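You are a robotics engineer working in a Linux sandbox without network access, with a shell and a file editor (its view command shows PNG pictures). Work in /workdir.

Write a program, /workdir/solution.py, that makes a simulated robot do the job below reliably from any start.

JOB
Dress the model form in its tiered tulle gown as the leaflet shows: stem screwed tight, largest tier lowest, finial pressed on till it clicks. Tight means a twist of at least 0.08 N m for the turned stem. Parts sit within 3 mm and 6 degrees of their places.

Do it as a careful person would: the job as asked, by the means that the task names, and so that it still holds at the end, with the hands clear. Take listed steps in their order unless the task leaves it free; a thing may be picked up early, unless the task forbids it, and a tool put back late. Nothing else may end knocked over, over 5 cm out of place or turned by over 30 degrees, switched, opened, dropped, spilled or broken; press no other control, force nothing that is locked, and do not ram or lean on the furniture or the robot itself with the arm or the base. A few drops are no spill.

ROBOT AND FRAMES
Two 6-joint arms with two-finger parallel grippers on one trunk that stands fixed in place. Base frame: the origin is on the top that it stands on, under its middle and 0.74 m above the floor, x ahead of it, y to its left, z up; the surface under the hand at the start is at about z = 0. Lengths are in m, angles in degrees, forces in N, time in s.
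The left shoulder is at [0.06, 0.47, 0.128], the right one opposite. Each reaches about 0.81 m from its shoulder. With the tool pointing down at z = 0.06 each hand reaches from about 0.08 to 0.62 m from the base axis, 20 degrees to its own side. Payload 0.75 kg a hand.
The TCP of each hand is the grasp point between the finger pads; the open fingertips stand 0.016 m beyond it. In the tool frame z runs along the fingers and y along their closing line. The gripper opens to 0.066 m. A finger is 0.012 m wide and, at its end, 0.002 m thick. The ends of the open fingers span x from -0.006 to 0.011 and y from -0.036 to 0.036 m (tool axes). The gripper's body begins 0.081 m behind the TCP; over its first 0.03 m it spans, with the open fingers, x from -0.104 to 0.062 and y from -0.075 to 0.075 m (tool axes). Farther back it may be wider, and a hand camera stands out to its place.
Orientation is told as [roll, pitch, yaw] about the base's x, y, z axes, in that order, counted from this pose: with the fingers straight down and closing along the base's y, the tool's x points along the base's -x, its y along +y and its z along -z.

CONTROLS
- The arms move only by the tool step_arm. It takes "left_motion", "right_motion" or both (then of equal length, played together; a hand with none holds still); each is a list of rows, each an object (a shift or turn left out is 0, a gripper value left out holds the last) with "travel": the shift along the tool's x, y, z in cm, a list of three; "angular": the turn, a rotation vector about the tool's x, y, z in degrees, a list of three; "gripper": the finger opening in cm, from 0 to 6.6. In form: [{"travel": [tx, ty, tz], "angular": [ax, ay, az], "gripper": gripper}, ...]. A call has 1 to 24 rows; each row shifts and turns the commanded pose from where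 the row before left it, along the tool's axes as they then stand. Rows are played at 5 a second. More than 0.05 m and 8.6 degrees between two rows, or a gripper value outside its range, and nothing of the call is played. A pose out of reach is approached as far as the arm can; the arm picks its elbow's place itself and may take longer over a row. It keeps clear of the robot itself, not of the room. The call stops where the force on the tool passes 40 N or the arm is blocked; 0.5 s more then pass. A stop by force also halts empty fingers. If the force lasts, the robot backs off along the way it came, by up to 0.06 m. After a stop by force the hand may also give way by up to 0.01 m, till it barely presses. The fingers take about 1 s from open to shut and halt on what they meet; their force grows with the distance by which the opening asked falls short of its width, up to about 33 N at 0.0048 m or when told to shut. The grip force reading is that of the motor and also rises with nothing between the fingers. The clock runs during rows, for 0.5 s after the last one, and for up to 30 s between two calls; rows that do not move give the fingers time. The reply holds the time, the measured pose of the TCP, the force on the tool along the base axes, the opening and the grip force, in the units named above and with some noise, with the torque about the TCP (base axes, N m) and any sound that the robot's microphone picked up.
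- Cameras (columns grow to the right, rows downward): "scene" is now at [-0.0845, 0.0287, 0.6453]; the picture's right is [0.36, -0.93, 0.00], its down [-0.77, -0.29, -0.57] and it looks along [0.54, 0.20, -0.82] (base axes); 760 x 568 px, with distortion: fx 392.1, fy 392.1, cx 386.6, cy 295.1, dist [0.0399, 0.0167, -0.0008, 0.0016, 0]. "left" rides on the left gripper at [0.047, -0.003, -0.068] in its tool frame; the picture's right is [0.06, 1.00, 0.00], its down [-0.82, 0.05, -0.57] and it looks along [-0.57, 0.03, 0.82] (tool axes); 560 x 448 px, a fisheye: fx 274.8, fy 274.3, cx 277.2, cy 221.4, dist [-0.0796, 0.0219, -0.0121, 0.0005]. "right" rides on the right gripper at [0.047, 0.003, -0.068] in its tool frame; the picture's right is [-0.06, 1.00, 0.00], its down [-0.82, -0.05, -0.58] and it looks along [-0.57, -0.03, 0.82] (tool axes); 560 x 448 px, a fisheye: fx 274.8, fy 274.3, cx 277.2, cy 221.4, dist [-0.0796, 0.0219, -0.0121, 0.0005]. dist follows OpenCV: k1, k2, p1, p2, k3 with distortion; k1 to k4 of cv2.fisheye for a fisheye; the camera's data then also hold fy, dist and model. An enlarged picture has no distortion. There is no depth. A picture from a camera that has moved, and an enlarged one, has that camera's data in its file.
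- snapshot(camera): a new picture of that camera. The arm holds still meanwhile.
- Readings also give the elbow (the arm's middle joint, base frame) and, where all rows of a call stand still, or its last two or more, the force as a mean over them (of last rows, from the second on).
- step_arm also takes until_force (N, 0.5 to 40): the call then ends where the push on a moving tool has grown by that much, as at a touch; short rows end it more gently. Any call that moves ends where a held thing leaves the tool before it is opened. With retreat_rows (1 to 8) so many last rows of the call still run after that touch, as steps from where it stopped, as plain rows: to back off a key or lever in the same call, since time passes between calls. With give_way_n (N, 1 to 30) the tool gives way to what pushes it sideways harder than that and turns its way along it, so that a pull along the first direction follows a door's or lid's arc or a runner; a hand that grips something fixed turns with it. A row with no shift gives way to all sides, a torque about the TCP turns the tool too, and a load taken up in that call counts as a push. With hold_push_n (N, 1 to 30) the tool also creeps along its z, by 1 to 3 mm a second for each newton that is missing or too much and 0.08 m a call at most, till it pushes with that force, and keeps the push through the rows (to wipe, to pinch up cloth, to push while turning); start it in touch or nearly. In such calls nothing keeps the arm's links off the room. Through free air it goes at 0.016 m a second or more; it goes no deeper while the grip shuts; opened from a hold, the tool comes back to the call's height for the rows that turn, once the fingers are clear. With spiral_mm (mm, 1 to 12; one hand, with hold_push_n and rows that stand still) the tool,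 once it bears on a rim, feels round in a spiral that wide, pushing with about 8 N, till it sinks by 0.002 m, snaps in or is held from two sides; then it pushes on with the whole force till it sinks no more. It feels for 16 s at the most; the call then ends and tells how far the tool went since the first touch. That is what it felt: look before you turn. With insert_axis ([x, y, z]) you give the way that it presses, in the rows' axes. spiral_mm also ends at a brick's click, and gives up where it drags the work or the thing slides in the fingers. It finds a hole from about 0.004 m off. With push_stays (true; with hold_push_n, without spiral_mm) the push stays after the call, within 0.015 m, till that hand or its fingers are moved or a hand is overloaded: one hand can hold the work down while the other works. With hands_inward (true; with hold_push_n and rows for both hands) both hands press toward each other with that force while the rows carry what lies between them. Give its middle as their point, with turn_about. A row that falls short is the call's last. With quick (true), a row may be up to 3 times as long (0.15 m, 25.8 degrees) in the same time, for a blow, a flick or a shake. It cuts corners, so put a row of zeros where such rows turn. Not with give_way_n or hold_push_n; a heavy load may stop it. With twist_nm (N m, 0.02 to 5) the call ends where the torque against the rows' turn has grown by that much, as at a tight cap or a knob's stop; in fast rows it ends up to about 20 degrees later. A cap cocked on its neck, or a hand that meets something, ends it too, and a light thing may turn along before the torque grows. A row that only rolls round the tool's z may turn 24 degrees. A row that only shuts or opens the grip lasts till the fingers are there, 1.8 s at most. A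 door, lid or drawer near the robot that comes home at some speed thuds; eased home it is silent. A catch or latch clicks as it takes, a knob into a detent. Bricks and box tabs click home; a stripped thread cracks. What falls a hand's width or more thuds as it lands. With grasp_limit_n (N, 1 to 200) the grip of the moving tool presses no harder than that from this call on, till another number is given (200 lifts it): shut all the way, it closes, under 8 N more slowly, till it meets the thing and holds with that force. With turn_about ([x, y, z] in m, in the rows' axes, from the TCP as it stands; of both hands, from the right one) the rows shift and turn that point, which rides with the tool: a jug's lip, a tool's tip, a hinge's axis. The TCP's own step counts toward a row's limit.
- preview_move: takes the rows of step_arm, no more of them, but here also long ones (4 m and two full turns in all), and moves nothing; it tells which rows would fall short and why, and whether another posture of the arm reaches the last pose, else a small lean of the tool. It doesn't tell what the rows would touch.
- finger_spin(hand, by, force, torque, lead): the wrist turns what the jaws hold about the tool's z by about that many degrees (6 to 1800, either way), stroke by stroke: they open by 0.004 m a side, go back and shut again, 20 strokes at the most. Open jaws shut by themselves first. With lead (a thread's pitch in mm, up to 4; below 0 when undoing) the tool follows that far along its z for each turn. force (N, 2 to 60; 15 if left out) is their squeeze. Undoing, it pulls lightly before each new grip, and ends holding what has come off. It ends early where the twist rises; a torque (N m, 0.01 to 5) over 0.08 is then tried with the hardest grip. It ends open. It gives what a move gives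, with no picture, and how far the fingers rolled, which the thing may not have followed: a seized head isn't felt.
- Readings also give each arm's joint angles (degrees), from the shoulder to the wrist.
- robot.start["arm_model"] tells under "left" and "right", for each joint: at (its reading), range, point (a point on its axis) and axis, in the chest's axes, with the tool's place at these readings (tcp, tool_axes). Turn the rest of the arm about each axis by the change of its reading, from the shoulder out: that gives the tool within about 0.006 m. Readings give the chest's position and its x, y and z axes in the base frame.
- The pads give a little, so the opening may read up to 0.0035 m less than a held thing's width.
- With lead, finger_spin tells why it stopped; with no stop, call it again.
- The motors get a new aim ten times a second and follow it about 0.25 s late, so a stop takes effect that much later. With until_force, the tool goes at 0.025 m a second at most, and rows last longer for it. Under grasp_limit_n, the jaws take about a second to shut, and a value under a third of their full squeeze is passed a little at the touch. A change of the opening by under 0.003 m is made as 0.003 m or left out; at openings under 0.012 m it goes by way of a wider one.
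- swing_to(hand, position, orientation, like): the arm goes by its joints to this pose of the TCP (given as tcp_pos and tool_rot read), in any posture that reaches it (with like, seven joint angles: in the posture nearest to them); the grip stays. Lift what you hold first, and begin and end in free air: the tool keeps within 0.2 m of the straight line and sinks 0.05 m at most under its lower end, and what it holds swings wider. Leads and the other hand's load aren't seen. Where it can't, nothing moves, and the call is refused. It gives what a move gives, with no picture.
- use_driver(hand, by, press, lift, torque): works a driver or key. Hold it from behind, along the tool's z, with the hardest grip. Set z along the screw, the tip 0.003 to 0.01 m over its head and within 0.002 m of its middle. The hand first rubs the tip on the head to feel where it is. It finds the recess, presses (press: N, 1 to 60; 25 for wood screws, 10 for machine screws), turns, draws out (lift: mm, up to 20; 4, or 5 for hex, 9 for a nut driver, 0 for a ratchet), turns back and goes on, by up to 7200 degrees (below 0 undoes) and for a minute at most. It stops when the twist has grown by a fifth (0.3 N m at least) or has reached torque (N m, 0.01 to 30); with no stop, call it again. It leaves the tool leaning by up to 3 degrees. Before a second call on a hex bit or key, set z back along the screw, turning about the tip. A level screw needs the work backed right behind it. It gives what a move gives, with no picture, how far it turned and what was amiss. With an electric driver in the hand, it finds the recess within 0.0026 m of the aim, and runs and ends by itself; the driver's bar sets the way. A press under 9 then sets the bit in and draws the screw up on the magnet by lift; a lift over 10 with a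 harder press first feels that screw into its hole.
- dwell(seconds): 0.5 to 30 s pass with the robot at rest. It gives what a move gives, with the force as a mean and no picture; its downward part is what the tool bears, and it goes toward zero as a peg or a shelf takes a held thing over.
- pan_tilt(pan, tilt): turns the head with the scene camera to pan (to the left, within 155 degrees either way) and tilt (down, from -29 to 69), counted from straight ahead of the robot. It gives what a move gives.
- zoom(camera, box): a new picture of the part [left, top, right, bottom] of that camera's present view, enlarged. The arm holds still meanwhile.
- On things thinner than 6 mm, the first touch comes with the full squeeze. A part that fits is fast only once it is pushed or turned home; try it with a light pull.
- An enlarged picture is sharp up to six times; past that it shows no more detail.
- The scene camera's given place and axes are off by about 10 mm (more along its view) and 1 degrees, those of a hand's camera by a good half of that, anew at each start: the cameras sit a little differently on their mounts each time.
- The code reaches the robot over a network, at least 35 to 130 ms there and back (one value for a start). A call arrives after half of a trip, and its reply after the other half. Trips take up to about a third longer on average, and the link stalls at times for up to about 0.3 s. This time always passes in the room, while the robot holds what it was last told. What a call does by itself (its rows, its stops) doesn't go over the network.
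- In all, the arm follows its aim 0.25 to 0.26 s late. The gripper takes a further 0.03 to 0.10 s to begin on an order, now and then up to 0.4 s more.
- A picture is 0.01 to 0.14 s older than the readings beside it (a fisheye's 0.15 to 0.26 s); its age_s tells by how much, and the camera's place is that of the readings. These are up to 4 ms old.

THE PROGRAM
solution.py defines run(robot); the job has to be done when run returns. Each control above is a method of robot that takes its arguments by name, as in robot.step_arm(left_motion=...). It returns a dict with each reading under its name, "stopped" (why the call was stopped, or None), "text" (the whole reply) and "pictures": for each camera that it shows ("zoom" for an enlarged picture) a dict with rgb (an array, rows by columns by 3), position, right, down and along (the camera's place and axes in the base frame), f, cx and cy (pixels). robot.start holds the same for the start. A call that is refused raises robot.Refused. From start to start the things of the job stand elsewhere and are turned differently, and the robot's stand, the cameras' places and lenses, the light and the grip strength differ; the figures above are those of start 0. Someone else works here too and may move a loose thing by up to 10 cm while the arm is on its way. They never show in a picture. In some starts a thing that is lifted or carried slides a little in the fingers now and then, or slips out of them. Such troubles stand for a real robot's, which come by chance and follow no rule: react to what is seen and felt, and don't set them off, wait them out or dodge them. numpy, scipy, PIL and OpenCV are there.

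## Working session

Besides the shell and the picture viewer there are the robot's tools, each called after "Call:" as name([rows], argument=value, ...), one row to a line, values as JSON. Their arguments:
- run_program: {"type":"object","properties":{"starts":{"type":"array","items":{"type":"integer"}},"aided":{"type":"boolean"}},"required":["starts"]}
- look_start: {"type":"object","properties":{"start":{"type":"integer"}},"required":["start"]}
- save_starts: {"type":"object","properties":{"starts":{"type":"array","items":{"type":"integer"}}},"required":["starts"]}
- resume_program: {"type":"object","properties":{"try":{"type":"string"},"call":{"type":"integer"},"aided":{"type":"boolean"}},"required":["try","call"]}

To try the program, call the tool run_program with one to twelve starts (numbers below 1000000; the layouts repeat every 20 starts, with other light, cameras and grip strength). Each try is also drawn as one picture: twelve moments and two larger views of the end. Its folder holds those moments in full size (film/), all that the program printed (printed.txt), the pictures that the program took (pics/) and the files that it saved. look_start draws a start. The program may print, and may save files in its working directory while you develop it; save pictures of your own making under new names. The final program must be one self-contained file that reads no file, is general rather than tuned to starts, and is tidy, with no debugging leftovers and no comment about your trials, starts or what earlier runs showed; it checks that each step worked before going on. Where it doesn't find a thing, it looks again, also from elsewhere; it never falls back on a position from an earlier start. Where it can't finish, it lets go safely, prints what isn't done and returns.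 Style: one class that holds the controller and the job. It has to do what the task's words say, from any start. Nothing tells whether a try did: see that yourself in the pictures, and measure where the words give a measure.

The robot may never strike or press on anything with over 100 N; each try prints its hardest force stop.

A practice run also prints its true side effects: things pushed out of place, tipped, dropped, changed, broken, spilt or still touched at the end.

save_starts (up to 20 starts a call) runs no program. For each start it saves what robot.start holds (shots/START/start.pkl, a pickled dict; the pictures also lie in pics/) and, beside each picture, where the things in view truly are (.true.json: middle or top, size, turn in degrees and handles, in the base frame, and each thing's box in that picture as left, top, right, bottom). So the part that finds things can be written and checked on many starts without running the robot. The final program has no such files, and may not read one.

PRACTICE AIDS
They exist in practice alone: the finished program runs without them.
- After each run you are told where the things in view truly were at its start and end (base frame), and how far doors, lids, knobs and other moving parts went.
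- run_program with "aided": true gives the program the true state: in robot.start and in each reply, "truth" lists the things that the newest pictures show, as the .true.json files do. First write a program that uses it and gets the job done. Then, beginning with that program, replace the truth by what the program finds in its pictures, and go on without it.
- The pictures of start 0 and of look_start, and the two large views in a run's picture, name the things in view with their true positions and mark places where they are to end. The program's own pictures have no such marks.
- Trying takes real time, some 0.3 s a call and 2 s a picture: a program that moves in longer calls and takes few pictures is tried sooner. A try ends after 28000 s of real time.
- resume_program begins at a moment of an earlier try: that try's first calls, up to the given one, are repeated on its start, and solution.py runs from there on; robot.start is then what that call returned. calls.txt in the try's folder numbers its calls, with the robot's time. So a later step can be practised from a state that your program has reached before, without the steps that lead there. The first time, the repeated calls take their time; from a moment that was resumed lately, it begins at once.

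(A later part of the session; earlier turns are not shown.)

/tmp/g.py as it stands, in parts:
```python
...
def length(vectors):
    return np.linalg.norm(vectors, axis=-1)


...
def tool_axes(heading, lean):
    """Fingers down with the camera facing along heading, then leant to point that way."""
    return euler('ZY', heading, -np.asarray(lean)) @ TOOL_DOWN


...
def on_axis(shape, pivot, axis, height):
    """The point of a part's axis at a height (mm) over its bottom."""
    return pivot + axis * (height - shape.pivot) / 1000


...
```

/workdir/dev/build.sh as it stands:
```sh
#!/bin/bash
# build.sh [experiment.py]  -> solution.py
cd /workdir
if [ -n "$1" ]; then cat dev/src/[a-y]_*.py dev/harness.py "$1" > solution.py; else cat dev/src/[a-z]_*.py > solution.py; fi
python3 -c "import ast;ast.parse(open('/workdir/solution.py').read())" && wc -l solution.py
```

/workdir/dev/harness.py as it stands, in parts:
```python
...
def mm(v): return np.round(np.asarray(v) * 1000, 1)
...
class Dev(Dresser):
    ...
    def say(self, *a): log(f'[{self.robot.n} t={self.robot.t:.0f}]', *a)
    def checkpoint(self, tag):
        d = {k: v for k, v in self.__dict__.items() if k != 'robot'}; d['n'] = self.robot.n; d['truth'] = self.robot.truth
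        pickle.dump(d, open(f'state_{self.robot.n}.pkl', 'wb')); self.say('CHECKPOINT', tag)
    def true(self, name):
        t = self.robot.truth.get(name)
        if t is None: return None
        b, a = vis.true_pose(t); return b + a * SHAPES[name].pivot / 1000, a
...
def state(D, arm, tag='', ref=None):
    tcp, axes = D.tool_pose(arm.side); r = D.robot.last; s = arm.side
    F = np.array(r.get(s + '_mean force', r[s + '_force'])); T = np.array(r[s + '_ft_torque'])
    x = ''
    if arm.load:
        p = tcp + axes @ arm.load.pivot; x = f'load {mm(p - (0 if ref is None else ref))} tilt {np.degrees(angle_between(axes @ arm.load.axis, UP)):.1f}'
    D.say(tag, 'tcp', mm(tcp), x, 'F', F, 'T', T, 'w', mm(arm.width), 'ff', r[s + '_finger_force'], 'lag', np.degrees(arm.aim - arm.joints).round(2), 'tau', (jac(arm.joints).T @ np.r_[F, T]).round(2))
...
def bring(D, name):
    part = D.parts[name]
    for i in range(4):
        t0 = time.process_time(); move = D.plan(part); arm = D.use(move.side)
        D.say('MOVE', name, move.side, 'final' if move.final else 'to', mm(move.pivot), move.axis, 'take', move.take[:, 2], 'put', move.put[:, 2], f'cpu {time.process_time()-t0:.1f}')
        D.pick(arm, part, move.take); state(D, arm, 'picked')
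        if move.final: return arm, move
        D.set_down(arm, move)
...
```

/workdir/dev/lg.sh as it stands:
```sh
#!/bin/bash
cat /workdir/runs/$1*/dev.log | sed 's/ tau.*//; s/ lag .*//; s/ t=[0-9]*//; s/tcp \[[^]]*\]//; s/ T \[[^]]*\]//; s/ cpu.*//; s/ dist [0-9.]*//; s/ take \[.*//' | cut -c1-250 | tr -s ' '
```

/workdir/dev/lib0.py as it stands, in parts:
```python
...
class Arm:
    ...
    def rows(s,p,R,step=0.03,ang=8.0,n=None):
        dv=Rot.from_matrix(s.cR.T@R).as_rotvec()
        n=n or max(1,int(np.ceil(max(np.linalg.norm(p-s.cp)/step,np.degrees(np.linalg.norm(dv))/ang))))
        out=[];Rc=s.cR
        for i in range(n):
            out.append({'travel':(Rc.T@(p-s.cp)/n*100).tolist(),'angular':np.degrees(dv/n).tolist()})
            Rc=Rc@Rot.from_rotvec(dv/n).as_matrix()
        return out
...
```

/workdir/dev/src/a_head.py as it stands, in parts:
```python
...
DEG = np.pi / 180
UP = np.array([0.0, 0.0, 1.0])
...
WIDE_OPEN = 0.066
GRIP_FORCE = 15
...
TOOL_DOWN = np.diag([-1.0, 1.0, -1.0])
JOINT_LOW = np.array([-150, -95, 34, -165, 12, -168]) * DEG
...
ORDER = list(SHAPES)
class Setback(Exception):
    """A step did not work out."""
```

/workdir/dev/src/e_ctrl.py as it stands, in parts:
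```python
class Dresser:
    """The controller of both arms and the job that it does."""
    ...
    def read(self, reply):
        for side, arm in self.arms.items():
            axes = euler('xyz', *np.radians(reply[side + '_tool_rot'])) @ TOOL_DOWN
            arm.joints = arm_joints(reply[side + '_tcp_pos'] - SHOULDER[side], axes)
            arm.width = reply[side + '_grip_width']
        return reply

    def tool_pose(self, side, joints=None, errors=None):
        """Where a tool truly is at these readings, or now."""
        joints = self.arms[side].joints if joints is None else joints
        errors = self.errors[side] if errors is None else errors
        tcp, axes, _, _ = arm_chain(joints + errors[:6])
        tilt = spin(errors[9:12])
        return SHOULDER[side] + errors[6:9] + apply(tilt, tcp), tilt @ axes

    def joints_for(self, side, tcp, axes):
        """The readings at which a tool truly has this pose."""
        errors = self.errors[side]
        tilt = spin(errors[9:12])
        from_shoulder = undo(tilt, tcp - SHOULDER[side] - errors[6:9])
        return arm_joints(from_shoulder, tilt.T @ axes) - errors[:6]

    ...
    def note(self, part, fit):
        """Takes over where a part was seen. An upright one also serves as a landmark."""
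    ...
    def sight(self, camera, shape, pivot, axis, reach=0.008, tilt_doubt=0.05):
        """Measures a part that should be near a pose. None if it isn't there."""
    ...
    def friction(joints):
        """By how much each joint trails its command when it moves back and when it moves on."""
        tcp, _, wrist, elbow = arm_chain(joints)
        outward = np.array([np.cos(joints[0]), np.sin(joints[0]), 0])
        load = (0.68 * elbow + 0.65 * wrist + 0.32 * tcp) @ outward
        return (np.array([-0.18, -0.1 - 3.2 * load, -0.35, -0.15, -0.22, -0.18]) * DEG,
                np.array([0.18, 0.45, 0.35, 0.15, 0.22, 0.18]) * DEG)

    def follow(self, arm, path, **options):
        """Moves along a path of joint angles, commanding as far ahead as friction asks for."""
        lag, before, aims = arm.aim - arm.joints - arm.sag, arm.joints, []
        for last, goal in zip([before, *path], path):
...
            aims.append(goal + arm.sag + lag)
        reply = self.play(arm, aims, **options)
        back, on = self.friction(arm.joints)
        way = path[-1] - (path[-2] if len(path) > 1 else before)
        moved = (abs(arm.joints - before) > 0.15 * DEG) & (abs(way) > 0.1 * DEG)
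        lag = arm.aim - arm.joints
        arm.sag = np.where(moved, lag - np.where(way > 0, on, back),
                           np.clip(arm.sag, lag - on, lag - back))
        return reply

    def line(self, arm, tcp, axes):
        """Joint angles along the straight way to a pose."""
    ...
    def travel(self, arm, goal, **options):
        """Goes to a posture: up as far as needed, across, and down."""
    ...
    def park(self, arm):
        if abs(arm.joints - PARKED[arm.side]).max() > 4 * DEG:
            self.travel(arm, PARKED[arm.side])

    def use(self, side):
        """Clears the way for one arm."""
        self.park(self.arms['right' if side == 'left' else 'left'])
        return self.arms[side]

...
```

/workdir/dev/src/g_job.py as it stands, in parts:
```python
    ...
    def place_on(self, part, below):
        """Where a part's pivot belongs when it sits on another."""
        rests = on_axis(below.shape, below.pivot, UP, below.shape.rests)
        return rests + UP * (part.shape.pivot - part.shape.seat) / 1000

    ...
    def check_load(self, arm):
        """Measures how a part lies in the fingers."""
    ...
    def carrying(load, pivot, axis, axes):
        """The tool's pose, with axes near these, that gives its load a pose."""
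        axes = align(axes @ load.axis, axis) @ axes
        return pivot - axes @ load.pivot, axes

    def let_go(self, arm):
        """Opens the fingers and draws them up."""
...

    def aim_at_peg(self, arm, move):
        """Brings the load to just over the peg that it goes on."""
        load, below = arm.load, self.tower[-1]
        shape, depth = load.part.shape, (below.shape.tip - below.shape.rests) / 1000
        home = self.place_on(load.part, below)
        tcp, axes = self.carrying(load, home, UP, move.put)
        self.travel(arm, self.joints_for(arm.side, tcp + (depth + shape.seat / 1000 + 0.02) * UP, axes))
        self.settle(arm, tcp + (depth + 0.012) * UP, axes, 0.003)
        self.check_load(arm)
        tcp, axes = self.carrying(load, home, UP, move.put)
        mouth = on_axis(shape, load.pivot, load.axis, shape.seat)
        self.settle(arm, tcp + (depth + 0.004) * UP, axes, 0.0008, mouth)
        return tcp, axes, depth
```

Call:
resume_program(try="021_start0", call=438, aided=true)

```text
start 0: the program ran to its end; ended at 711 s after 201 calls; force stops 0; side effects: gown sash is still touched; picture: runs/022_start0/film.png
truly, at the start (base frame, m): model form foot middle [0.288, 0.11, 0.017], turned -93.0 degrees; hoop cage middle [0.185, -0.145, 0.038], turned 103.0 degrees; largest tulle tier middle [0.391, 0.477, 0.056], turned -140.0 degrees; large tulle tier middle [0.442, 0.234, 0.046], turned 90.0 degrees; medium tulle tier middle [0.421, -0.079, 0.04], turned -79.0 degrees; small tulle tier middle [0.444, 0.072, 0.033], turned 84.0 degrees; satin sash middle [0.279, 0.29, 0.014], turned 141.0 degrees; model bodice middle [0.134, 0.168, 0.04], turned 169.0 degrees; neck ruff middle [0.18, 0.36, 0.006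], turned 26.0 degrees; pearl choker middle [0.125, 0.066, 0.004], turned -38.0 degrees; turned stem middle [0.263, 0.007, 0.014], turned 19.0 degrees; neck finial middle [0.199, 0.258, 0.01], turned -110.0 degrees; feed block middle [0.445, -0.5, 0.027], turned -90.0 degrees; rubber buffer middle [0.295, -0.418, 0.007], turned -90.0 degrees; thumb nut middle [0.445, -0.595, 0.008], turned 90.0 degrees; fluter yoke middle [0.39, -0.325, 0.014], turned -90.0 degrees
truly, at the end (base frame, m): largest tulle tier middle [0.287, 0.107, 0.062], turned 159.0 degrees; large tulle tier middle [0.287, 0.107, 0.094], turned 40.0 degrees; medium tulle tier middle [0.287, 0.107, 0.123], turned -60.0 degrees; small tulle tier middle [0.287, 0.107, 0.152], turned 114.0 degrees; satin sash middle [0.287, 0.108, 0.193], turned 100.0 degrees; model bodice middle [0.134, 0.168, 0.04], turned 169.0 degrees; neck ruff middle [0.18, 0.36, 0.006], turned 26.0 degrees; pearl choker middle [0.125, 0.066, 0.004], turned -38.0 degrees; neck finial middle [0.199, 0.258, 0.01], turned -110.0 degrees; rubber buffer middle [0.295, -0.418, 0.007], turned -90.0 degrees; half bearing middle [0.22, -0.418, 0.008], turned -90.0 degrees; feed block middle [0.445, -0.5, 0.027], turned -90.0 degrees; rubber buffer middle [0.295, -0.362, 0.007], turned -90.0 degrees; half bearing middle [0.22, -0.362, 0.008], turned -90.0 degrees; double bearing middle [0.295, -0.306, 0.015], turned -90.0 degrees; fluter yoke middle [0.39, -0.325, 0.014], turned -90.0 degrees
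```

```bash
cd /workdir; dev/lg.sh 022 | grep  "TRIAL\|CHECK\|Error\|Setback"
```

```text
[460] CHECKPOINT above
[470] TRIAL IN below [-0. -0.1 -0.3] 0.36 [ 0.3 -0.3 14.3] 1.6 [ 1.4 -0.1 11.2] 1.1 [-0.7 -1.8 11.4] 0.8 [ 1.5 -0.7 10.8] 1.4 [ 0.7 -0.3 6.1] 1.1
[481] TRIAL IN below [-0. -0. -0.5] 0.35 [-0.5 -1. 13.3] 0.7 [-1.2 -1.6 13.8] 1.5 [-2. -0.8 10.8] -0.8 [ 0.7 -1.1 10. ] 1.7 [-0.9 -0.2 6. ] 1.1
[491] TRIAL IN below [-0.2 0.3 -0.3] 0.37 [ 1.6 0.8 12.1] 1.8 [-0. -0.6 8.5] 1.6 [0.6 2.5 5.7] 1.5
[500] TRIAL IN below [-0.1 0.6 0. ] 0.36 [ 0.4 -0. 13. ] 1.8 [ 0.7 1.1 10.8] 2.4 [-0.4 0.2 7.6] 1.2
[510] TRIAL IN below [-0. 0.7 -0.4] 0.35 [ 0.5 1.7 11.4] 1.4 [-0. 1.3 10.2] 2.4 [0.7 0.7 9.3] 2.3 [-0.5 1.7 7.1] 3.2
[522] TRIAL IN below [-0.2 1. -0. ] 0.35 [ 2.1 -0.8 12.2] 0.9 [ 0.8 -0.2 9.2] 1.0 [ 0. -2.7 9.3] 2.9 [ 0.6 -1.5 8.6] 1.9 [ 0.7 -0.7 5.3] 1.1
[535] TRIAL JAM below [-0.1 0.8 -0.4] 0.35 [ 1.3 -1.6 14.3] 1.4 [ 0.7 -1.2 11.5] 1.8 [ 1.9 -1.7 10.8] 3.1 [ 2.1 -2.4 10.3] 8.1
[545] TRIAL IN below [-0.3 0.6 -0.5] 0.34 [ 0.4 -1.7 14.4] 1.7 [ 1.8 -0.5 13.6] 1.3 [ 1.1 -0.1 10. ] 0.8 [ 0.6 -1.5 9.3] 2.7 [ 0.4 -0.5 6.4] 1.6
[557] TRIAL IN below [-0.2 0.9 -0.4] 0.36 [ 0.1 -0.8 11.7] -1.8 [ 2. 0.7 11.9] 0.7 [ 1.7 0.6 10.4] 0.9 [ 1.5 -0.2 7.4] 4.7
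[570] TRIAL IN below [0. 0.9 0. ] 0.34 [-1.4 -2.5 14.4] 0.9 [-0.2 -0. 13.8] 0.7 [-0. -0. 10.4] -1.0 [0.5 0.6 8.6] 1.8 [-0.8 -0.7 6.6] 1.2
[584] TRIAL IN below [-0.2 0.7 -0.2] 0.36 [-0.6 -1.5 12.8] 1.7 [ 0.3 -0.6 12.8] 1.2 [-1.4 -0.6 10.3] 2.7 [-0.8 -1.2 9.7] 5.0 [-2.2 -0.9 4.2] 1.5
[595] TRIAL IN below [-0.3 0.6 -0.6] 0.35 [ 1.2 -0.3 14.4] 0.8 [-0.7 1.2 11.4] 1.0 [0.5 0.3 9.6] 2.0 [0.6 0.1 9.6] 5.0 [0.2 0.3 3.3] 1.2
[609] TRIAL IN below [-0.1 0.9 -0.6] 0.35 [ 1.2 0.1 14.2] 0.8 [ 0.1 0.1 14.1] 1.1 [-0.4 0.2 10.1] -1.8 [ 1.1 1.4 10.4] 1.2 [ 0.1 -1.1 8.3] -0.4 [ 0.4 -0.9 5.2] 1.2
[618] TRIAL JAM below [-0.1 0.7 -0.3] 0.36 [ 1.2 0.7 13.8] 1.3 [ 2.7 2. 11.3] 2.0 [ 1.7 0.5 11.2] 7.4
[628] TRIAL IN below [0. 0. 0.] None [ 1.5 0.4 10.1] 1.4 [2.7 0.7 9.9] 1.9 [-0.5 0.1 8.7] 1.8 [0.5 2. 6. ] 1.9
[639] TRIAL IN below [-0. 1. -0.2] 0.36 [ 0.1 -0.6 13.7] 1.3 [ 1.4 -0.2 9.9] 1.4 [-0.6 -0.9 10.4] 0.7 [ 1.2 -0.2 9.4] 3.4 [ 0.3 -0.2 6.4] 1.8
```

```bash
cd /workdir; python3 - <<'EOF'
s=open('dev/src/e_ctrl.py').read()
s=s.replace("lag = np.clip(lag + 15 * (goal - last), *self.friction(goal))","lag = np.clip(lag + LEAD * (goal - last), *self.friction(goal))")
open('dev/src/e_ctrl.py','w').write(s)
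s=open('dev/src/a_head.py').read()
if 'LEAD' not in s:
    s=s.replace("GRIP_FORCE = 15\n","GRIP_FORCE = 15\nLEAD = np.array([0.6, 6, 1.5, 0.6, 0.6, 0.6])  # how fast a command runs ahead to take up friction\n")
open('dev/src/a_head.py','w').write(s)
EOF
cat > dev/x9.py <<'EOF'
@guard
def run(robot):
    global LEAD
    D = Dev(robot); out = []; rng = np.random.default_rng(0)
    for s in ('right', 'left'): D.park(D.arms[s])
    V = {'A': ([15] * 6, 1), 'B': ([0.6, 6, 1.5, 0.6, 0.6, 0.6], 1), 'C': ([0, 6, 0, 0, 0, 0], 1), 'D': ([0, 6, 0, 0, 0, 0], 0.6)}
    for s, p, h, l in (('left', [0.29, 0.11, 0.2], -57, 10), ('right', [0.27, 0.05, 0.18], 68, 30)):
        arm = D.use(s)
        for rep in range(7):
            for v, (k, g) in V.items():
                LEAD = np.array(k); t = np.array(p) + rng.uniform(-1, 1, 3) * [0.03, 0.03, 0.01]; A = tool_axes(h * DEG, l * DEG)
                q = D.joints_for(s, t + 0.05 * UP, A)
                D.follow(arm, [q + rng.uniform(-1, 1, 6) * 5 * DEG - [0, 0.1, 0, 0, 0, 0], q], rest=2); rows = []
                for z in (22, 14, 9, 5.5, 2.5, 0, -3):
                    now, na = D.tool_pose(s); goal = np.r_[now[:2] + g * (t - now)[:2], min(t[2] + z / 1000, now[2] - 0.001)]
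                    D.follow(arm, D.line(arm, goal, A), rest=1); rows.append(mm(D.tool_pose(s)[0] - t) - [0, 0, z])
                out.append((s, v, np.array(rows)))
    pickle.dump(out, open('steps.pkl', 'wb'))
EOF
dev/build.sh dev/x9.py
```

```text
1147 solution.py
```

Call:
run_program(starts=[0,43])

```text
start 0: the program ran to its end; ended at 522 s after 451 calls; force stops 0; side effects: none; picture: runs/023_start0/film.png
truly, at the start (base frame, m): model form foot middle [0.288, 0.11, 0.017], turned -93.0 degrees; hoop cage middle [0.185, -0.145, 0.038], turned 103.0 degrees; largest tulle tier middle [0.391, 0.477, 0.056], turned -140.0 degrees; large tulle tier middle [0.442, 0.234, 0.046], turned 90.0 degrees; medium tulle tier middle [0.421, -0.079, 0.04], turned -79.0 degrees; small tulle tier middle [0.444, 0.072, 0.033], turned 84.0 degrees; satin sash middle [0.279, 0.29, 0.014], turned 141.0 degrees; model bodice middle [0.134, 0.168, 0.04], turned 169.0 degrees; neck ruff middle [0.18, 0.36, 0.006], turned 26.0 degrees; pearl choker middle [0.125, 0.066, 0.004], turned -38.0 degrees; turned stem middle [0.263, 0.007, 0.014], turned 19.0 degrees; neck finial middle [0.199, 0.258, 0.01], turned -110.0 degrees; feed block middle [0.445, -0.5, 0.027], turned -90.0 degrees; rubber buffer middle [0.295, -0.418, 0.007], turned -90.0 degrees; thumb nut middle [0.445, -0.595, 0.008], turned 90.0 degrees; fluter yoke middle [0.39, -0.325, 0.014], turned -90.0 degrees
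truly, at the end (base frame, m): model form foot middle [0.288, 0.11, 0.017], turned -93.0 degrees; hoop cage middle [0.185, -0.145, 0.038], turned 103.0 degrees; largest tulle tier middle [0.391, 0.477, 0.056], turned -140.0 degrees; large tulle tier middle [0.442, 0.234, 0.046], turned 90.0 degrees; medium tulle tier middle [0.421, -0.079, 0.04], turned -79.0 degrees; small tulle tier middle [0.444, 0.072, 0.033], turned 84.0 degrees; satin sash middle [0.279, 0.29, 0.014], turned 141.0 degrees; model bodice middle [0.134, 0.168, 0.04], turned 169.0 degrees; neck ruff middle [0.18, 0.36, 0.006], turned 26.0 degrees; pearl choker middle [0.125, 0.066, 0.004], turned -38.0 degrees; turned stem middle [0.263, 0.007, 0.014], turned 19.0 degrees; neck finial middle [0.199, 0.258, 0.01], turned -110.0 degrees; chalk cartridge middle [0.395, 0.635, 0.022], turned 90.0 degrees; chalk puffer middle [0.315, 0.709, 0.022], turned -90.0 degrees; double bearing middle [0.295, -0.25, 0.015], turned -90.0 degrees; half bearing middle [0.22, -0.25, 0.008], turned -90.0 degrees

start 43: the program ran to its end; ended at 509 s after 451 calls; force stops 0; side effects: none; picture: runs/023_start43/film.png
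truly, at the start (base frame, m): model form foot middle [0.273, 0.075, 0.017], turned -2.0 degrees; hoop cage middle [0.269, -0.127, 0.038], turned -45.0 degrees; largest tulle tier middle [0.386, 0.451, 0.056], turned 89.0 degrees; large tulle tier middle [0.44, 0.255, 0.046], turned 90.0 degrees; medium tulle tier middle [0.47, -0.157, 0.04], turned 106.0 degrees; small tulle tier middle [0.413, 0.036, 0.033], turned 65.0 degrees; satin sash middle [0.189, 0.306, 0.014], turned -99.0 degrees; model bodice middle [0.247, 0.428, 0.04], turned -16.0 degrees; neck ruff middle [0.294, 0.269, 0.006], turned -112.0 degrees; pearl choker middle [0.153, 0.047, 0.004], turned -27.0 degrees; turned stem middle [0.316, 0.188, 0.014], turned -135.0 degrees; neck finial middle [0.209, 0.246, 0.01], turned -149.0 degrees; feed block middle [0.445, -0.5, 0.027], turned -90.0 degrees; rubber buffer middle [0.295, -0.418, 0.007], turned -90.0 degrees; thumb nut middle [0.445, -0.595, 0.008], turned 90.0 degrees; fluter yoke middle [0.39, -0.325, 0.014], turned -90.0 degrees
truly, at the end (base frame, m): model form foot middle [0.273, 0.075, 0.017], turned -2.0 degrees; hoop cage middle [0.269, -0.127, 0.038], turned -45.0 degrees; largest tulle tier middle [0.386, 0.451, 0.056], turned 89.0 degrees; large tulle tier middle [0.44, 0.255, 0.046], turned 90.0 degrees; medium tulle tier middle [0.47, -0.157, 0.04], turned 106.0 degrees; small tulle tier middle [0.413, 0.036, 0.033], turned 65.0 degrees; satin sash middle [0.189, 0.306, 0.014], turned -99.0 degrees; model bodice middle [0.247, 0.428, 0.04], turned -16.0 degrees; neck ruff middle [0.294, 0.269, 0.006], turned -112.0 degrees; pearl choker middle [0.153, 0.047, 0.004], turned -27.0 degrees; turned stem middle [0.316, 0.188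, 0.014], turned -135.0 degrees; neck finial middle [0.209, 0.246, 0.01], turned -149.0 degrees; chalk cartridge middle [0.395, 0.635, 0.022], turned 90.0 degrees; double bearing middle [0.295, -0.25, 0.015], turned -90.0 degrees; chalk puffer middle [0.315, 0.709, 0.022], turned -90.0 degrees; half bearing middle [0.22, -0.25, 0.008], turned -90.0 degrees
```

```bash
cd /workdir; cat > /tmp/p.py <<'EOF'
import pickle,glob,numpy as np,sys
np.set_printoptions(precision=2,suppress=True,linewidth=200)
O=sum([pickle.load(open(f,'rb')) for f in sorted(glob.glob(f'/workdir/runs/{sys.argv[1]}_*/steps.pkl'))],[])
for s in ('left','right'):
    for v in sorted({o[1] for o in O}):
        R=np.array([o[2] for o in O if o[:2]==(s,v)]); L=np.linalg.norm(R[...,:2],axis=2)
        print(s,v,'lat rms',np.sqrt((L**2).mean(0)),'max last3',L[:,-3:].max().round(1),'z mean',R[...,2].mean(0),'z sd',R[:,-3:,2].std().round(2))
EOF
ls runs | tail -3; python3 /tmp/p.py 023
```

```text
022_start0
023_start0
023_start43
left A lat rms [0.79 1.07 0.95 0.89 0.85 0.69 0.72] max last3 1.8 z mean [ 0.94  0.35 -0.29 -0.33 -0.36 -0.28  0.16] z sd 1.08
left B lat rms [1.18 0.83 0.99 0.9  0.7  0.79 0.83] max last3 1.6 z mean [ 0.97  0.26  0.49  0.51 -0.55 -0.61 -0.23] z sd 1.31
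left C lat rms [2.28 1.2  1.07 0.78 0.76 0.82 0.73] max last3 1.4 z mean [ 3.64 -0.44  0.53 -0.3   0.1  -0.02  0.09] z sd 0.85
left D lat rms [1.23 0.77 0.85 0.93 0.87 0.9  0.92] max last3 2.1 z mean [ 2.27 -0.66  0.19 -0.09  0.11  0.21  0.09] z sd 1.28
right A lat rms [1.3  1.34 0.95 1.12 1.11 1.02 0.93] max last3 2.1 z mean [ 1.74 -0.14  0.14 -0.54 -0.71 -1.05 -0.36] z sd 1.68
right B lat rms [1.54 1.33 0.93 0.74 1.2  0.71 1.07] max last3 3.3 z mean [ 1.7   0.15  0.07 -0.58 -0.41 -0.05 -0.41] z sd 1.3
right C lat rms [1.69 0.78 1.21 1.26 1.14 0.95 1.02] max last3 2.3 z mean [ 3.01  0.5   0.82 -1.25 -0.56 -0.51 -0.74] z sd 1.87
right D lat rms [1.75 0.95 1.02 1.09 1.17 1.03 0.95] max last3 2.5 z mean [ 4.04  0.01  0.22  0.16 -0.56  0.17 -0.31] z sd 1.55
```

```bash
cd /workdir; python3 - <<'EOF'
s=open('dev/src/g_job.py').read()
i=s.index("    def aim_at_peg(")
s=s[:i]+'''    def lower(self, arm, tcp, axes, depth, play):
        """Lowers the load toward a pose, over a peg that begins depth higher and takes an offset
        of play, till it bears. Gives the height that is then left, or None if nothing bears it."""
        load = arm.load
        mouth = on_axis(load.part.shape, load.pivot, load.axis, load.part.shape.seat)
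        home, free, bearing, corrections = tcp + axes @ mouth, 1.0, 0, 4
        for _ in range(30):
            now, now_axes = self.tool_pose(arm.side)
            miss = now + now_axes @ mouth - home
            over = miss[2] - depth
            if bearing > (0 if miss[2] < 0.002 or over > -0.001 else 1):
                return miss[2]
            if miss[2] < -0.005:
                return None
            step = np.clip(0.5 * over, 0.0025, 0.03)
            if 0.001 < over < 0.005 and length(miss[:2]) > play and corrections:
                step, corrections = 0.0003, corrections - 1
            elif over < -0.004:
                step = np.clip(miss[2] + 0.001, 0.002, 0.006)
            reply = self.follow(arm, self.line(arm, tcp + (miss[2] - step) * UP, axes), rest=2)
            push = reply[arm.side + '_mean force'][2]
            if over - step > 0.004:
                free = np.clip(push, free, 4)
            bearing = bearing + 1 if push > free + 4.5 else 0
        raise Setback(f'the {load.part.shape.label} does not go down')

    def slide_on(self, arm, move):
        """Slides the load over the peg on top of the form."""
        load, below = arm.load, self.tower[-1]
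        shape, depth = load.part.shape, (below.shape.tip - below.shape.rests) / 1000
        tcp, axes = self.carrying(load, self.place_on(load.part, below), UP, move.put)
        hover = (depth + shape.seat / 1000 + 0.03) * UP
        self.travel(arm, self.joints_for(arm.side, tcp + hover, axes))
        for attempt in range(8):
            self.check_load(arm)
            if shape.seat == 0:
                fit = self.sight(arm.side, below.shape, below.pivot, UP, 0.006)
                if fit and fit.power > 0.45:
                    self.note(below, fit)
            aside = 0.0015 * (attempt > 1) * np.array([np.cos(2.4 * attempt), np.sin(2.4 * attempt), 0])
            tcp, axes = self.carrying(load, self.place_on(load.part, below) + aside, UP, move.put)
            left = self.lower(arm, tcp, axes, depth, 0.0008 if shape.name in ('stem', 'finial') else 0.0012)
            if left is not None and left < depth - 0.0035:
                return left
            self.follow(arm, self.line(arm, tcp + (depth + 0.03) * UP, axes), rest=2)
            if left is None:
                break
        raise Setback(f'the {shape.label} does not go onto the {below.shape.label}')

'''
s=s.replace("shape.name in ('stem', 'finial')","load.part.name in ('stem', 'finial')")
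open('dev/src/g_job.py','w').write(s)
s=open('dev/src/a_head.py').read()
s=s.replace("GRIP_FORCE = 15","GRIP_FORCE = 22")
open('dev/src/a_head.py','w').write(s)
EOF
cat >> dev/harness.py <<'EOF'
def lower_logged(self, arm, tcp, axes, depth, play):
    rows = []; load = arm.load; mouth = on_axis(load.part.shape, load.pivot, load.axis, load.part.shape.seat)
    def follow(arm, path, **kw):
        r = Dresser.follow(self, arm, path, **kw); t, a = self.tool_pose(arm.side)
        rows.append(f"{mm(t + a @ mouth - tcp - axes @ mouth)}{r[arm.side + '_mean force'][2]:.1f}"); return r
    self.follow = follow
    try: res = Dresser.lower(self, arm, tcp, axes, depth, play)
    finally: del self.follow
    self.say('LOWER', load.part.name, 'depth', mm(depth), 'left', None if res is None else mm(res), ' '.join(rows)); return res
Dev.lower = lower_logged
EOF
cat > dev/x6.py <<'EOF'
@guard
def run(robot):
    D = Dev(robot, '/workdir/runs/021_start0/state_438.pkl')
    for name in ORDER[7:]:
        if name == 'finial':
            p = D.parts[name]; p.pivot = D.true(name)[0] + [0.009, -0.005, 0]
        arm, move = bring(D, name)
        part = arm.load.part; below = D.tower[-1]
        D.slide_on(arm, move); home = D.place_on(part, below)
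        D.check_load(arm); state(D, arm, 'seen', home)
        if name == 'finial':
            D.read(D.robot.dwell(seconds=0.5)); D.checkpoint('finial on pin'); break
        D.let_go(arm); D.tower.append(part)
        fit = D.sight(arm.side, part.shape, part.pivot, UP, 0.01); D.note(part, fit)
        D.say('PLACED', name, mm(part.pivot - home), [D.robot.truth[name][k] for k in ('centre', 'tilt', 'foot_top_z')], 'rests z below', mm(on_axis(below.shape, below.pivot, UP, below.shape.rests)[2]), 'base z', mm(on_axis(part.shape, part.pivot, UP, 0)[2]))
        D.read(D.robot.dwell(seconds=0.5)); D.checkpoint('after ' + name)
EOF
sed -i 's/cut -c1-250/cut -c1-400/' dev/lg.sh; dev/build.sh dev/x6.py
```

```text
1190 solution.py
```

Call:
resume_program(try="021_start0", call=438, aided=true)

```text
start 0: the program ran to its end; ended at 660 s after 120 calls; force stops 0; side effects: none; picture: runs/024_start0/film.png
truly, at the start (base frame, m): model form foot middle [0.288, 0.11, 0.017], turned -93.0 degrees; hoop cage middle [0.185, -0.145, 0.038], turned 103.0 degrees; largest tulle tier middle [0.391, 0.477, 0.056], turned -140.0 degrees; large tulle tier middle [0.442, 0.234, 0.046], turned 90.0 degrees; medium tulle tier middle [0.421, -0.079, 0.04], turned -79.0 degrees; small tulle tier middle [0.444, 0.072, 0.033], turned 84.0 degrees; satin sash middle [0.279, 0.29, 0.014], turned 141.0 degrees; model bodice middle [0.134, 0.168, 0.04], turned 169.0 degrees; neck ruff middle [0.18, 0.36, 0.006], turned 26.0 degrees; pearl choker middle [0.125, 0.066, 0.004], turned -38.0 degrees; turned stem middle [0.263, 0.007, 0.014], turned 19.0 degrees; neck finial middle [0.199, 0.258, 0.01], turned -110.0 degrees; feed block middle [0.445, -0.5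, 0.027], turned -90.0 degrees; rubber buffer middle [0.295, -0.418, 0.007], turned -90.0 degrees; thumb nut middle [0.445, -0.595, 0.008], turned 90.0 degrees; fluter yoke middle [0.39, -0.325, 0.014], turned -90.0 degrees
truly, at the end (base frame, m): largest tulle tier middle [0.287, 0.107, 0.062], turned 159.0 degrees; large tulle tier middle [0.287, 0.107, 0.094], turned 40.0 degrees; medium tulle tier middle [0.287, 0.107, 0.123], turned -60.0 degrees; small tulle tier middle [0.287, 0.106, 0.152], turned 114.0 degrees; satin sash middle [0.287, 0.106, 0.186], turned 101.0 degrees; model bodice middle [0.287, 0.106, 0.228], turned -160.0 degrees; neck ruff middle [0.288, 0.105, 0.246], turned 8.0 degrees; pearl choker middle [0.287, 0.105, 0.255], turned -26.0 degrees; neck finial middle [0.199, 0.258, 0.01], turned -110.0 degrees; rubber buffer middle [0.295, -0.418, 0.007], turned -90.0 degrees; feed block middle [0.445, -0.5, 0.027], turned -90.0 degrees; half bearing middle [0.22, -0.418, 0.008], turned -90.0 degrees; rubber buffer middle [0.295, -0.362, 0.007], turned -90.0 degrees; half bearing middle [0.22, -0.362, 0.008], turned -90.0 degrees; double bearing middle [0.295, -0.306, 0.015], turned -90.0 degrees; fluter yoke middle [0.39, -0.325, 0.014], turned -90.0 degrees
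Traceback (most recent call last):
  File "solution.py", line 1122, in g
    try: f(robot)
         ~^^^^^^^
  File "solution.py", line 1181, in run
    arm, move = bring(D, name)
                ~~~~~^^^^^^^^^
  File "solution.py", line 1152, in bring
    D.pick(arm, part, move.take); state(D, arm, 'picked')
    ~~~~~~^^^^^^^^^^^^^^^^^^^^^^
  File "solution.py", line 920, in pick
    raise Setback(f'the {shape.label} is not where it was')
<run_path>.Setback: the finial is not where it was
```

```bash
cd /workdir; dev/lg.sh 024 | grep -v "settle 3.0\|picked"
```

```text
[438] MOVE sash left final [295.9 101.5 186.1] [0. 0. 1.]
[440] fit left sash reach 0.015 power 0.58 at [290. 285.4 13.9] moved [ 0.2 0.1 -0.1] tilt 0.8 dtilt 0.8
[446] settle 0.8 [[-1.1, 0.0, 0.5], [0.7, -1.2, -1.3], [-1.4, 1.1, -1.5], [-0.8, 0.7, -0.0], [-0.2, 0.3, 0.3]]
[449] fit left sash reach 0.008 power 0.57 at [291.8 286.5 37. ] moved [ 1.2 0.7 -0.4] tilt 0.3 dtilt 0.3
[451] fit left sash reach 0.008 power 0.63 at [295.3 100.6 223.7] moved [-0.4 0.3 -0.3] tilt 0.2 dtilt 0.1
[452] fit left small reach 0.006 power 0.46 at [295.9 101.4 169.9] moved [ 0. -0.1 -0.2] tilt 0.2 dtilt 0.2
[461] LOWER sash depth 12.0 left -0.9 [-0.7 -0.8 25.3]1.6 [-0.2 -0.1 19.3]1.4 [-0. 0.5 15.2]0.0 [ 0.7 0. 11.5]0.1 [-0.2 0.2 9.4]1.4 [ 0.2 -0.4 5.8]1.5 [-0.6 -0.1 -0.5]1.6 [ 0.3 -0.2 -0.9]2.6 [ 0.3 -0.5 -0.9]10.4
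[462] fit left sash reach 0.008 power 0.67 at [296.1 101.4 185.3] moved [-0.1 0.3 0.2] tilt 0.2 dtilt 0.1
[462] seen load [ 0.2 -0.1 -0.7] tilt 0.2 F [ 0.96 -1.95 10.43] w 32.8 ff 19.2
[465] fit left sash reach 0.010 power 0.61 at [295.5 101.6 186.1] moved [-0.6 0.2 0.8] tilt 0.6 dtilt 0.6
[465] PLACED sash [-0.4 0.2 0. ] [[0.287, 0.107, 0.186], 0, [0.172, 0.2]] rests z below 172.0 base z 172.1
[466] CHECKPOINT after sash
[466] MOVE bodice left final [295.5 101.7 254.1] [0. 0. 1.]
[468] fit left bodice reach 0.015 power 0.50 at [143.8 163.4 64.8] moved [-0. -0.3 -1.2] tilt 1.2 dtilt 1.2
[473] settle 0.8 [[0.6, -1.0, 0.5], [0.2, -1.2, -0.5], [0.4, 0.6, -1.5], [-0.4, 0.7, 0.1]]
[476] fit left bodice reach 0.008 power 0.50 at [143.3 163.7 89.9] moved [-0.2 0.1 -0.2] tilt 1.2 dtilt 1.2
[478] fit left bodice reach 0.008 power 0.48 at [297.3 101.2 292.9] moved [ 0.1 -0.2 -0. ] tilt 0.4 dtilt 0.1
[479] fit left sash reach 0.006 power 0.40 at [295.9 101.4 185.2] moved [ 0.3 -0.2 -1. ] tilt 0.3 dtilt 0.3
[491] LOWER bodice depth 12.0 left -0.9 [ 1.6 0. 28.7]2.0 [-0.8 0.3 20.9]2.1 [-0.4 -0.6 14.9]2.0 [ 0.6 0. 14.8]1.4 [-1.6 0.2 11.9]2.0 [-1.1 0.2 11.1]0.7 [ 1.1 -0.3 10.1]4.0 [0.5 0.6 7.5]1.6 [0.3 0.9 2.7]1.8 [-0.3 -0.8 -0.7]3.7 [-0.3 -0.8 -0.7]6.5 [-0.2 -0.9 -0.9]7.8
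[492] fit left bodice reach 0.008 power 0.50 at [295.5 101. 253.6] moved [ 0.2 -0.1 0.3] tilt 0.9 dtilt 1.3
[492] seen load [-0.1 -0.6 -0.6] tilt 0.9 F [-1.15 0.8 7.76] w 13.7 ff 18.5
[495] fit left bodice reach 0.010 power 0.52 at [296.5 100.4 253.7] moved [ 1. -0.6 0.2] tilt 0.9 dtilt 0.9
[495] PLACED bodice [ 0.8 -1.1 -0.1] [[0.287, 0.107, 0.228], 0, [0.188, 0.268]] rests z below 188.2 base z 188.1
[496] CHECKPOINT after bodice
[496] MOVE ruff left final [296.4 100.5 248.1] [0. 0. 1.]
[498] fit left ruff reach 0.015 power 0.47 at [192.1 357.4 7.9] moved [0.2 0.5 0.9] tilt 3.3 dtilt 3.3
[503] settle 0.8 [[-0.8, -0.2, 0.6], [-0.7, 0.3, -0.8], [0.6, 0.8, -0.5], [0.1, 0.2, -0.4]]
[506] fit left ruff reach 0.008 power 0.52 at [191.8 356.5 32.4] moved [ 0.3 -0.2 0.1] tilt 0.3 dtilt 0.3
[508] fit left ruff reach 0.008 power 0.55 at [295.5 96. 292.5] moved [-0. 0.4 0.2] tilt 0.8 dtilt 0.5
[509] fit left bodice reach 0.006 power 0.11 at [296.5 109.1 251.4] moved [ 0.1 8.6 -2.6] tilt 1.8 dtilt 1.8
[523] LOWER ruff depth 19.0 left -1.1 [-1.7 -1.4 35.9]3.2 [ 0.4 0.6 27. ]3.0 [ 1.4 -1. 19.4]0.8 [-0.3 1.6 20.5]3.0 [ 0.5 0.1 17.5]-3.0 [-0.4 -0.8 16.9]2.4 [-0.7 0. 15.4]3.0 [-0.3 -0.5 11.6]2.5 [-0.4 -0. 7.9]2.6 [-0.5 0.3 2.6]3.0 [ 0.4 -0.3 -1. ]3.4 [-0.4 1.1 -0.7]4.1 [ 0.8 -0.9 -0.9]5.7 [ 0.9 -0.7 -1.1]12.6
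[524] fit left ruff reach 0.008 power 0.44 at [297. 99.8 246.7] moved [-0.2 -0. -0.2] tilt 2.7 dtilt 3.0
[524] seen load [ 0.6 -0.7 -1.3] tilt 2.7 F [ 0. -0.08 12.59] w 23.3 ff 17.8
[527] fit left ruff reach 0.010 power 0.41 at [296.1 100.4 248.3] moved [-0.9 0.6 1.6] tilt 2.5 dtilt 2.5
[527] PLACED ruff [-0.1 -0.2 -0.1] [[0.288, 0.105, 0.246], 0, [0.24, 0.251]] rests z below 241.0 base z 240.9
[528] CHECKPOINT after ruff
[528] MOVE choker left final [296.3 100.3 255.9] [0. 0. 1.]
[530] fit left choker reach 0.015 power 0.61 at [133.9 62.6 3.5] moved [ 0.2 -0.1 -0.5] tilt 0.4 dtilt 0.4
[532] settle 0.8 [[-0.4, 0.2, 0.5]]
[535] fit left choker reach 0.008 power 0.63 at [134.4 62.6 30.5] moved [0.2 0.1 0. ] tilt 0.6 dtilt 0.4
[537] fit left choker reach 0.008 power 0.63 at [297.6 101. 294.1] moved [ 0.2 -0.1 0.3] tilt 0.2 dtilt 0.2
[538] fit left ruff reach 0.006 power 0.34 at [296.4 100.8 248.5] moved [0.1 0.5 0.5] tilt 2.1 dtilt 2.1
[550] LOWER choker depth 8.0 left -0.8 [ 1.6 0.7 23.4]2.3 [-1. -0. 17.3]2.4 [ 0. -0.4 11.9]1.3 [-0.1 -0.2 10.2]2.0 [ 0.1 -0. 7.5]2.5 [-0. 0.5 4.2]2.6 [ 0.4 -0.2 1.4]2.5 [0.8 0.4 0.1]2.2 [-0.4 -0. -0.1]2.4 [-0.3 -0.2 -0.7]6.2 [-0.4 0. -0.6]4.5 [ 0. -0.3 -0.8]11.6
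[551] fit left choker reach 0.008 power 0.33 at [294.4 100.9 257.9] moved [-1.9 0.9 2.8] tilt 4.3 dtilt 4.7
[551] seen load [-1.9 0.6 1.9] tilt 4.3 F [ 0.57 -0.89 11.58] w 22.7 ff 20.2
[554] fit left choker reach 0.010 power 0.49 at [296.4 99.9 255.5] moved [ 2. -1. -2.4] tilt 0.6 dtilt 0.6
[554] PLACED choker [ 0.2 -0.5 -0.8] [[0.287, 0.105, 0.255], 0, [0.251, 0.259]] rests z below 252.0 base z 251.2
[555] CHECKPOINT after choker
[555] MOVE finial left to [275. 405. 10.] [1. 0. 0.]
[558] fit left finial reach 0.015 power 0.22 at [206.7 259.9 7. ] moved [-1.3 6.9 -3. ] tilt 91.3 dtilt 3.5
Traceback (most recent call last):
 File "solution.py", line 1122, in g
 try: f(robot)
 ~^^^^^^^
 File "solution.py", line 1181, in run
 arm, move = bring(D, name)
 ~~~~~^^^^^^^^^
 File "solution.py", line 1152, in bring
 File "solution.py", line 920, in pick
 raise Setback(f'the {shape.label} is not where it was')
<run_path>.Setback: the finial is not where it was
```

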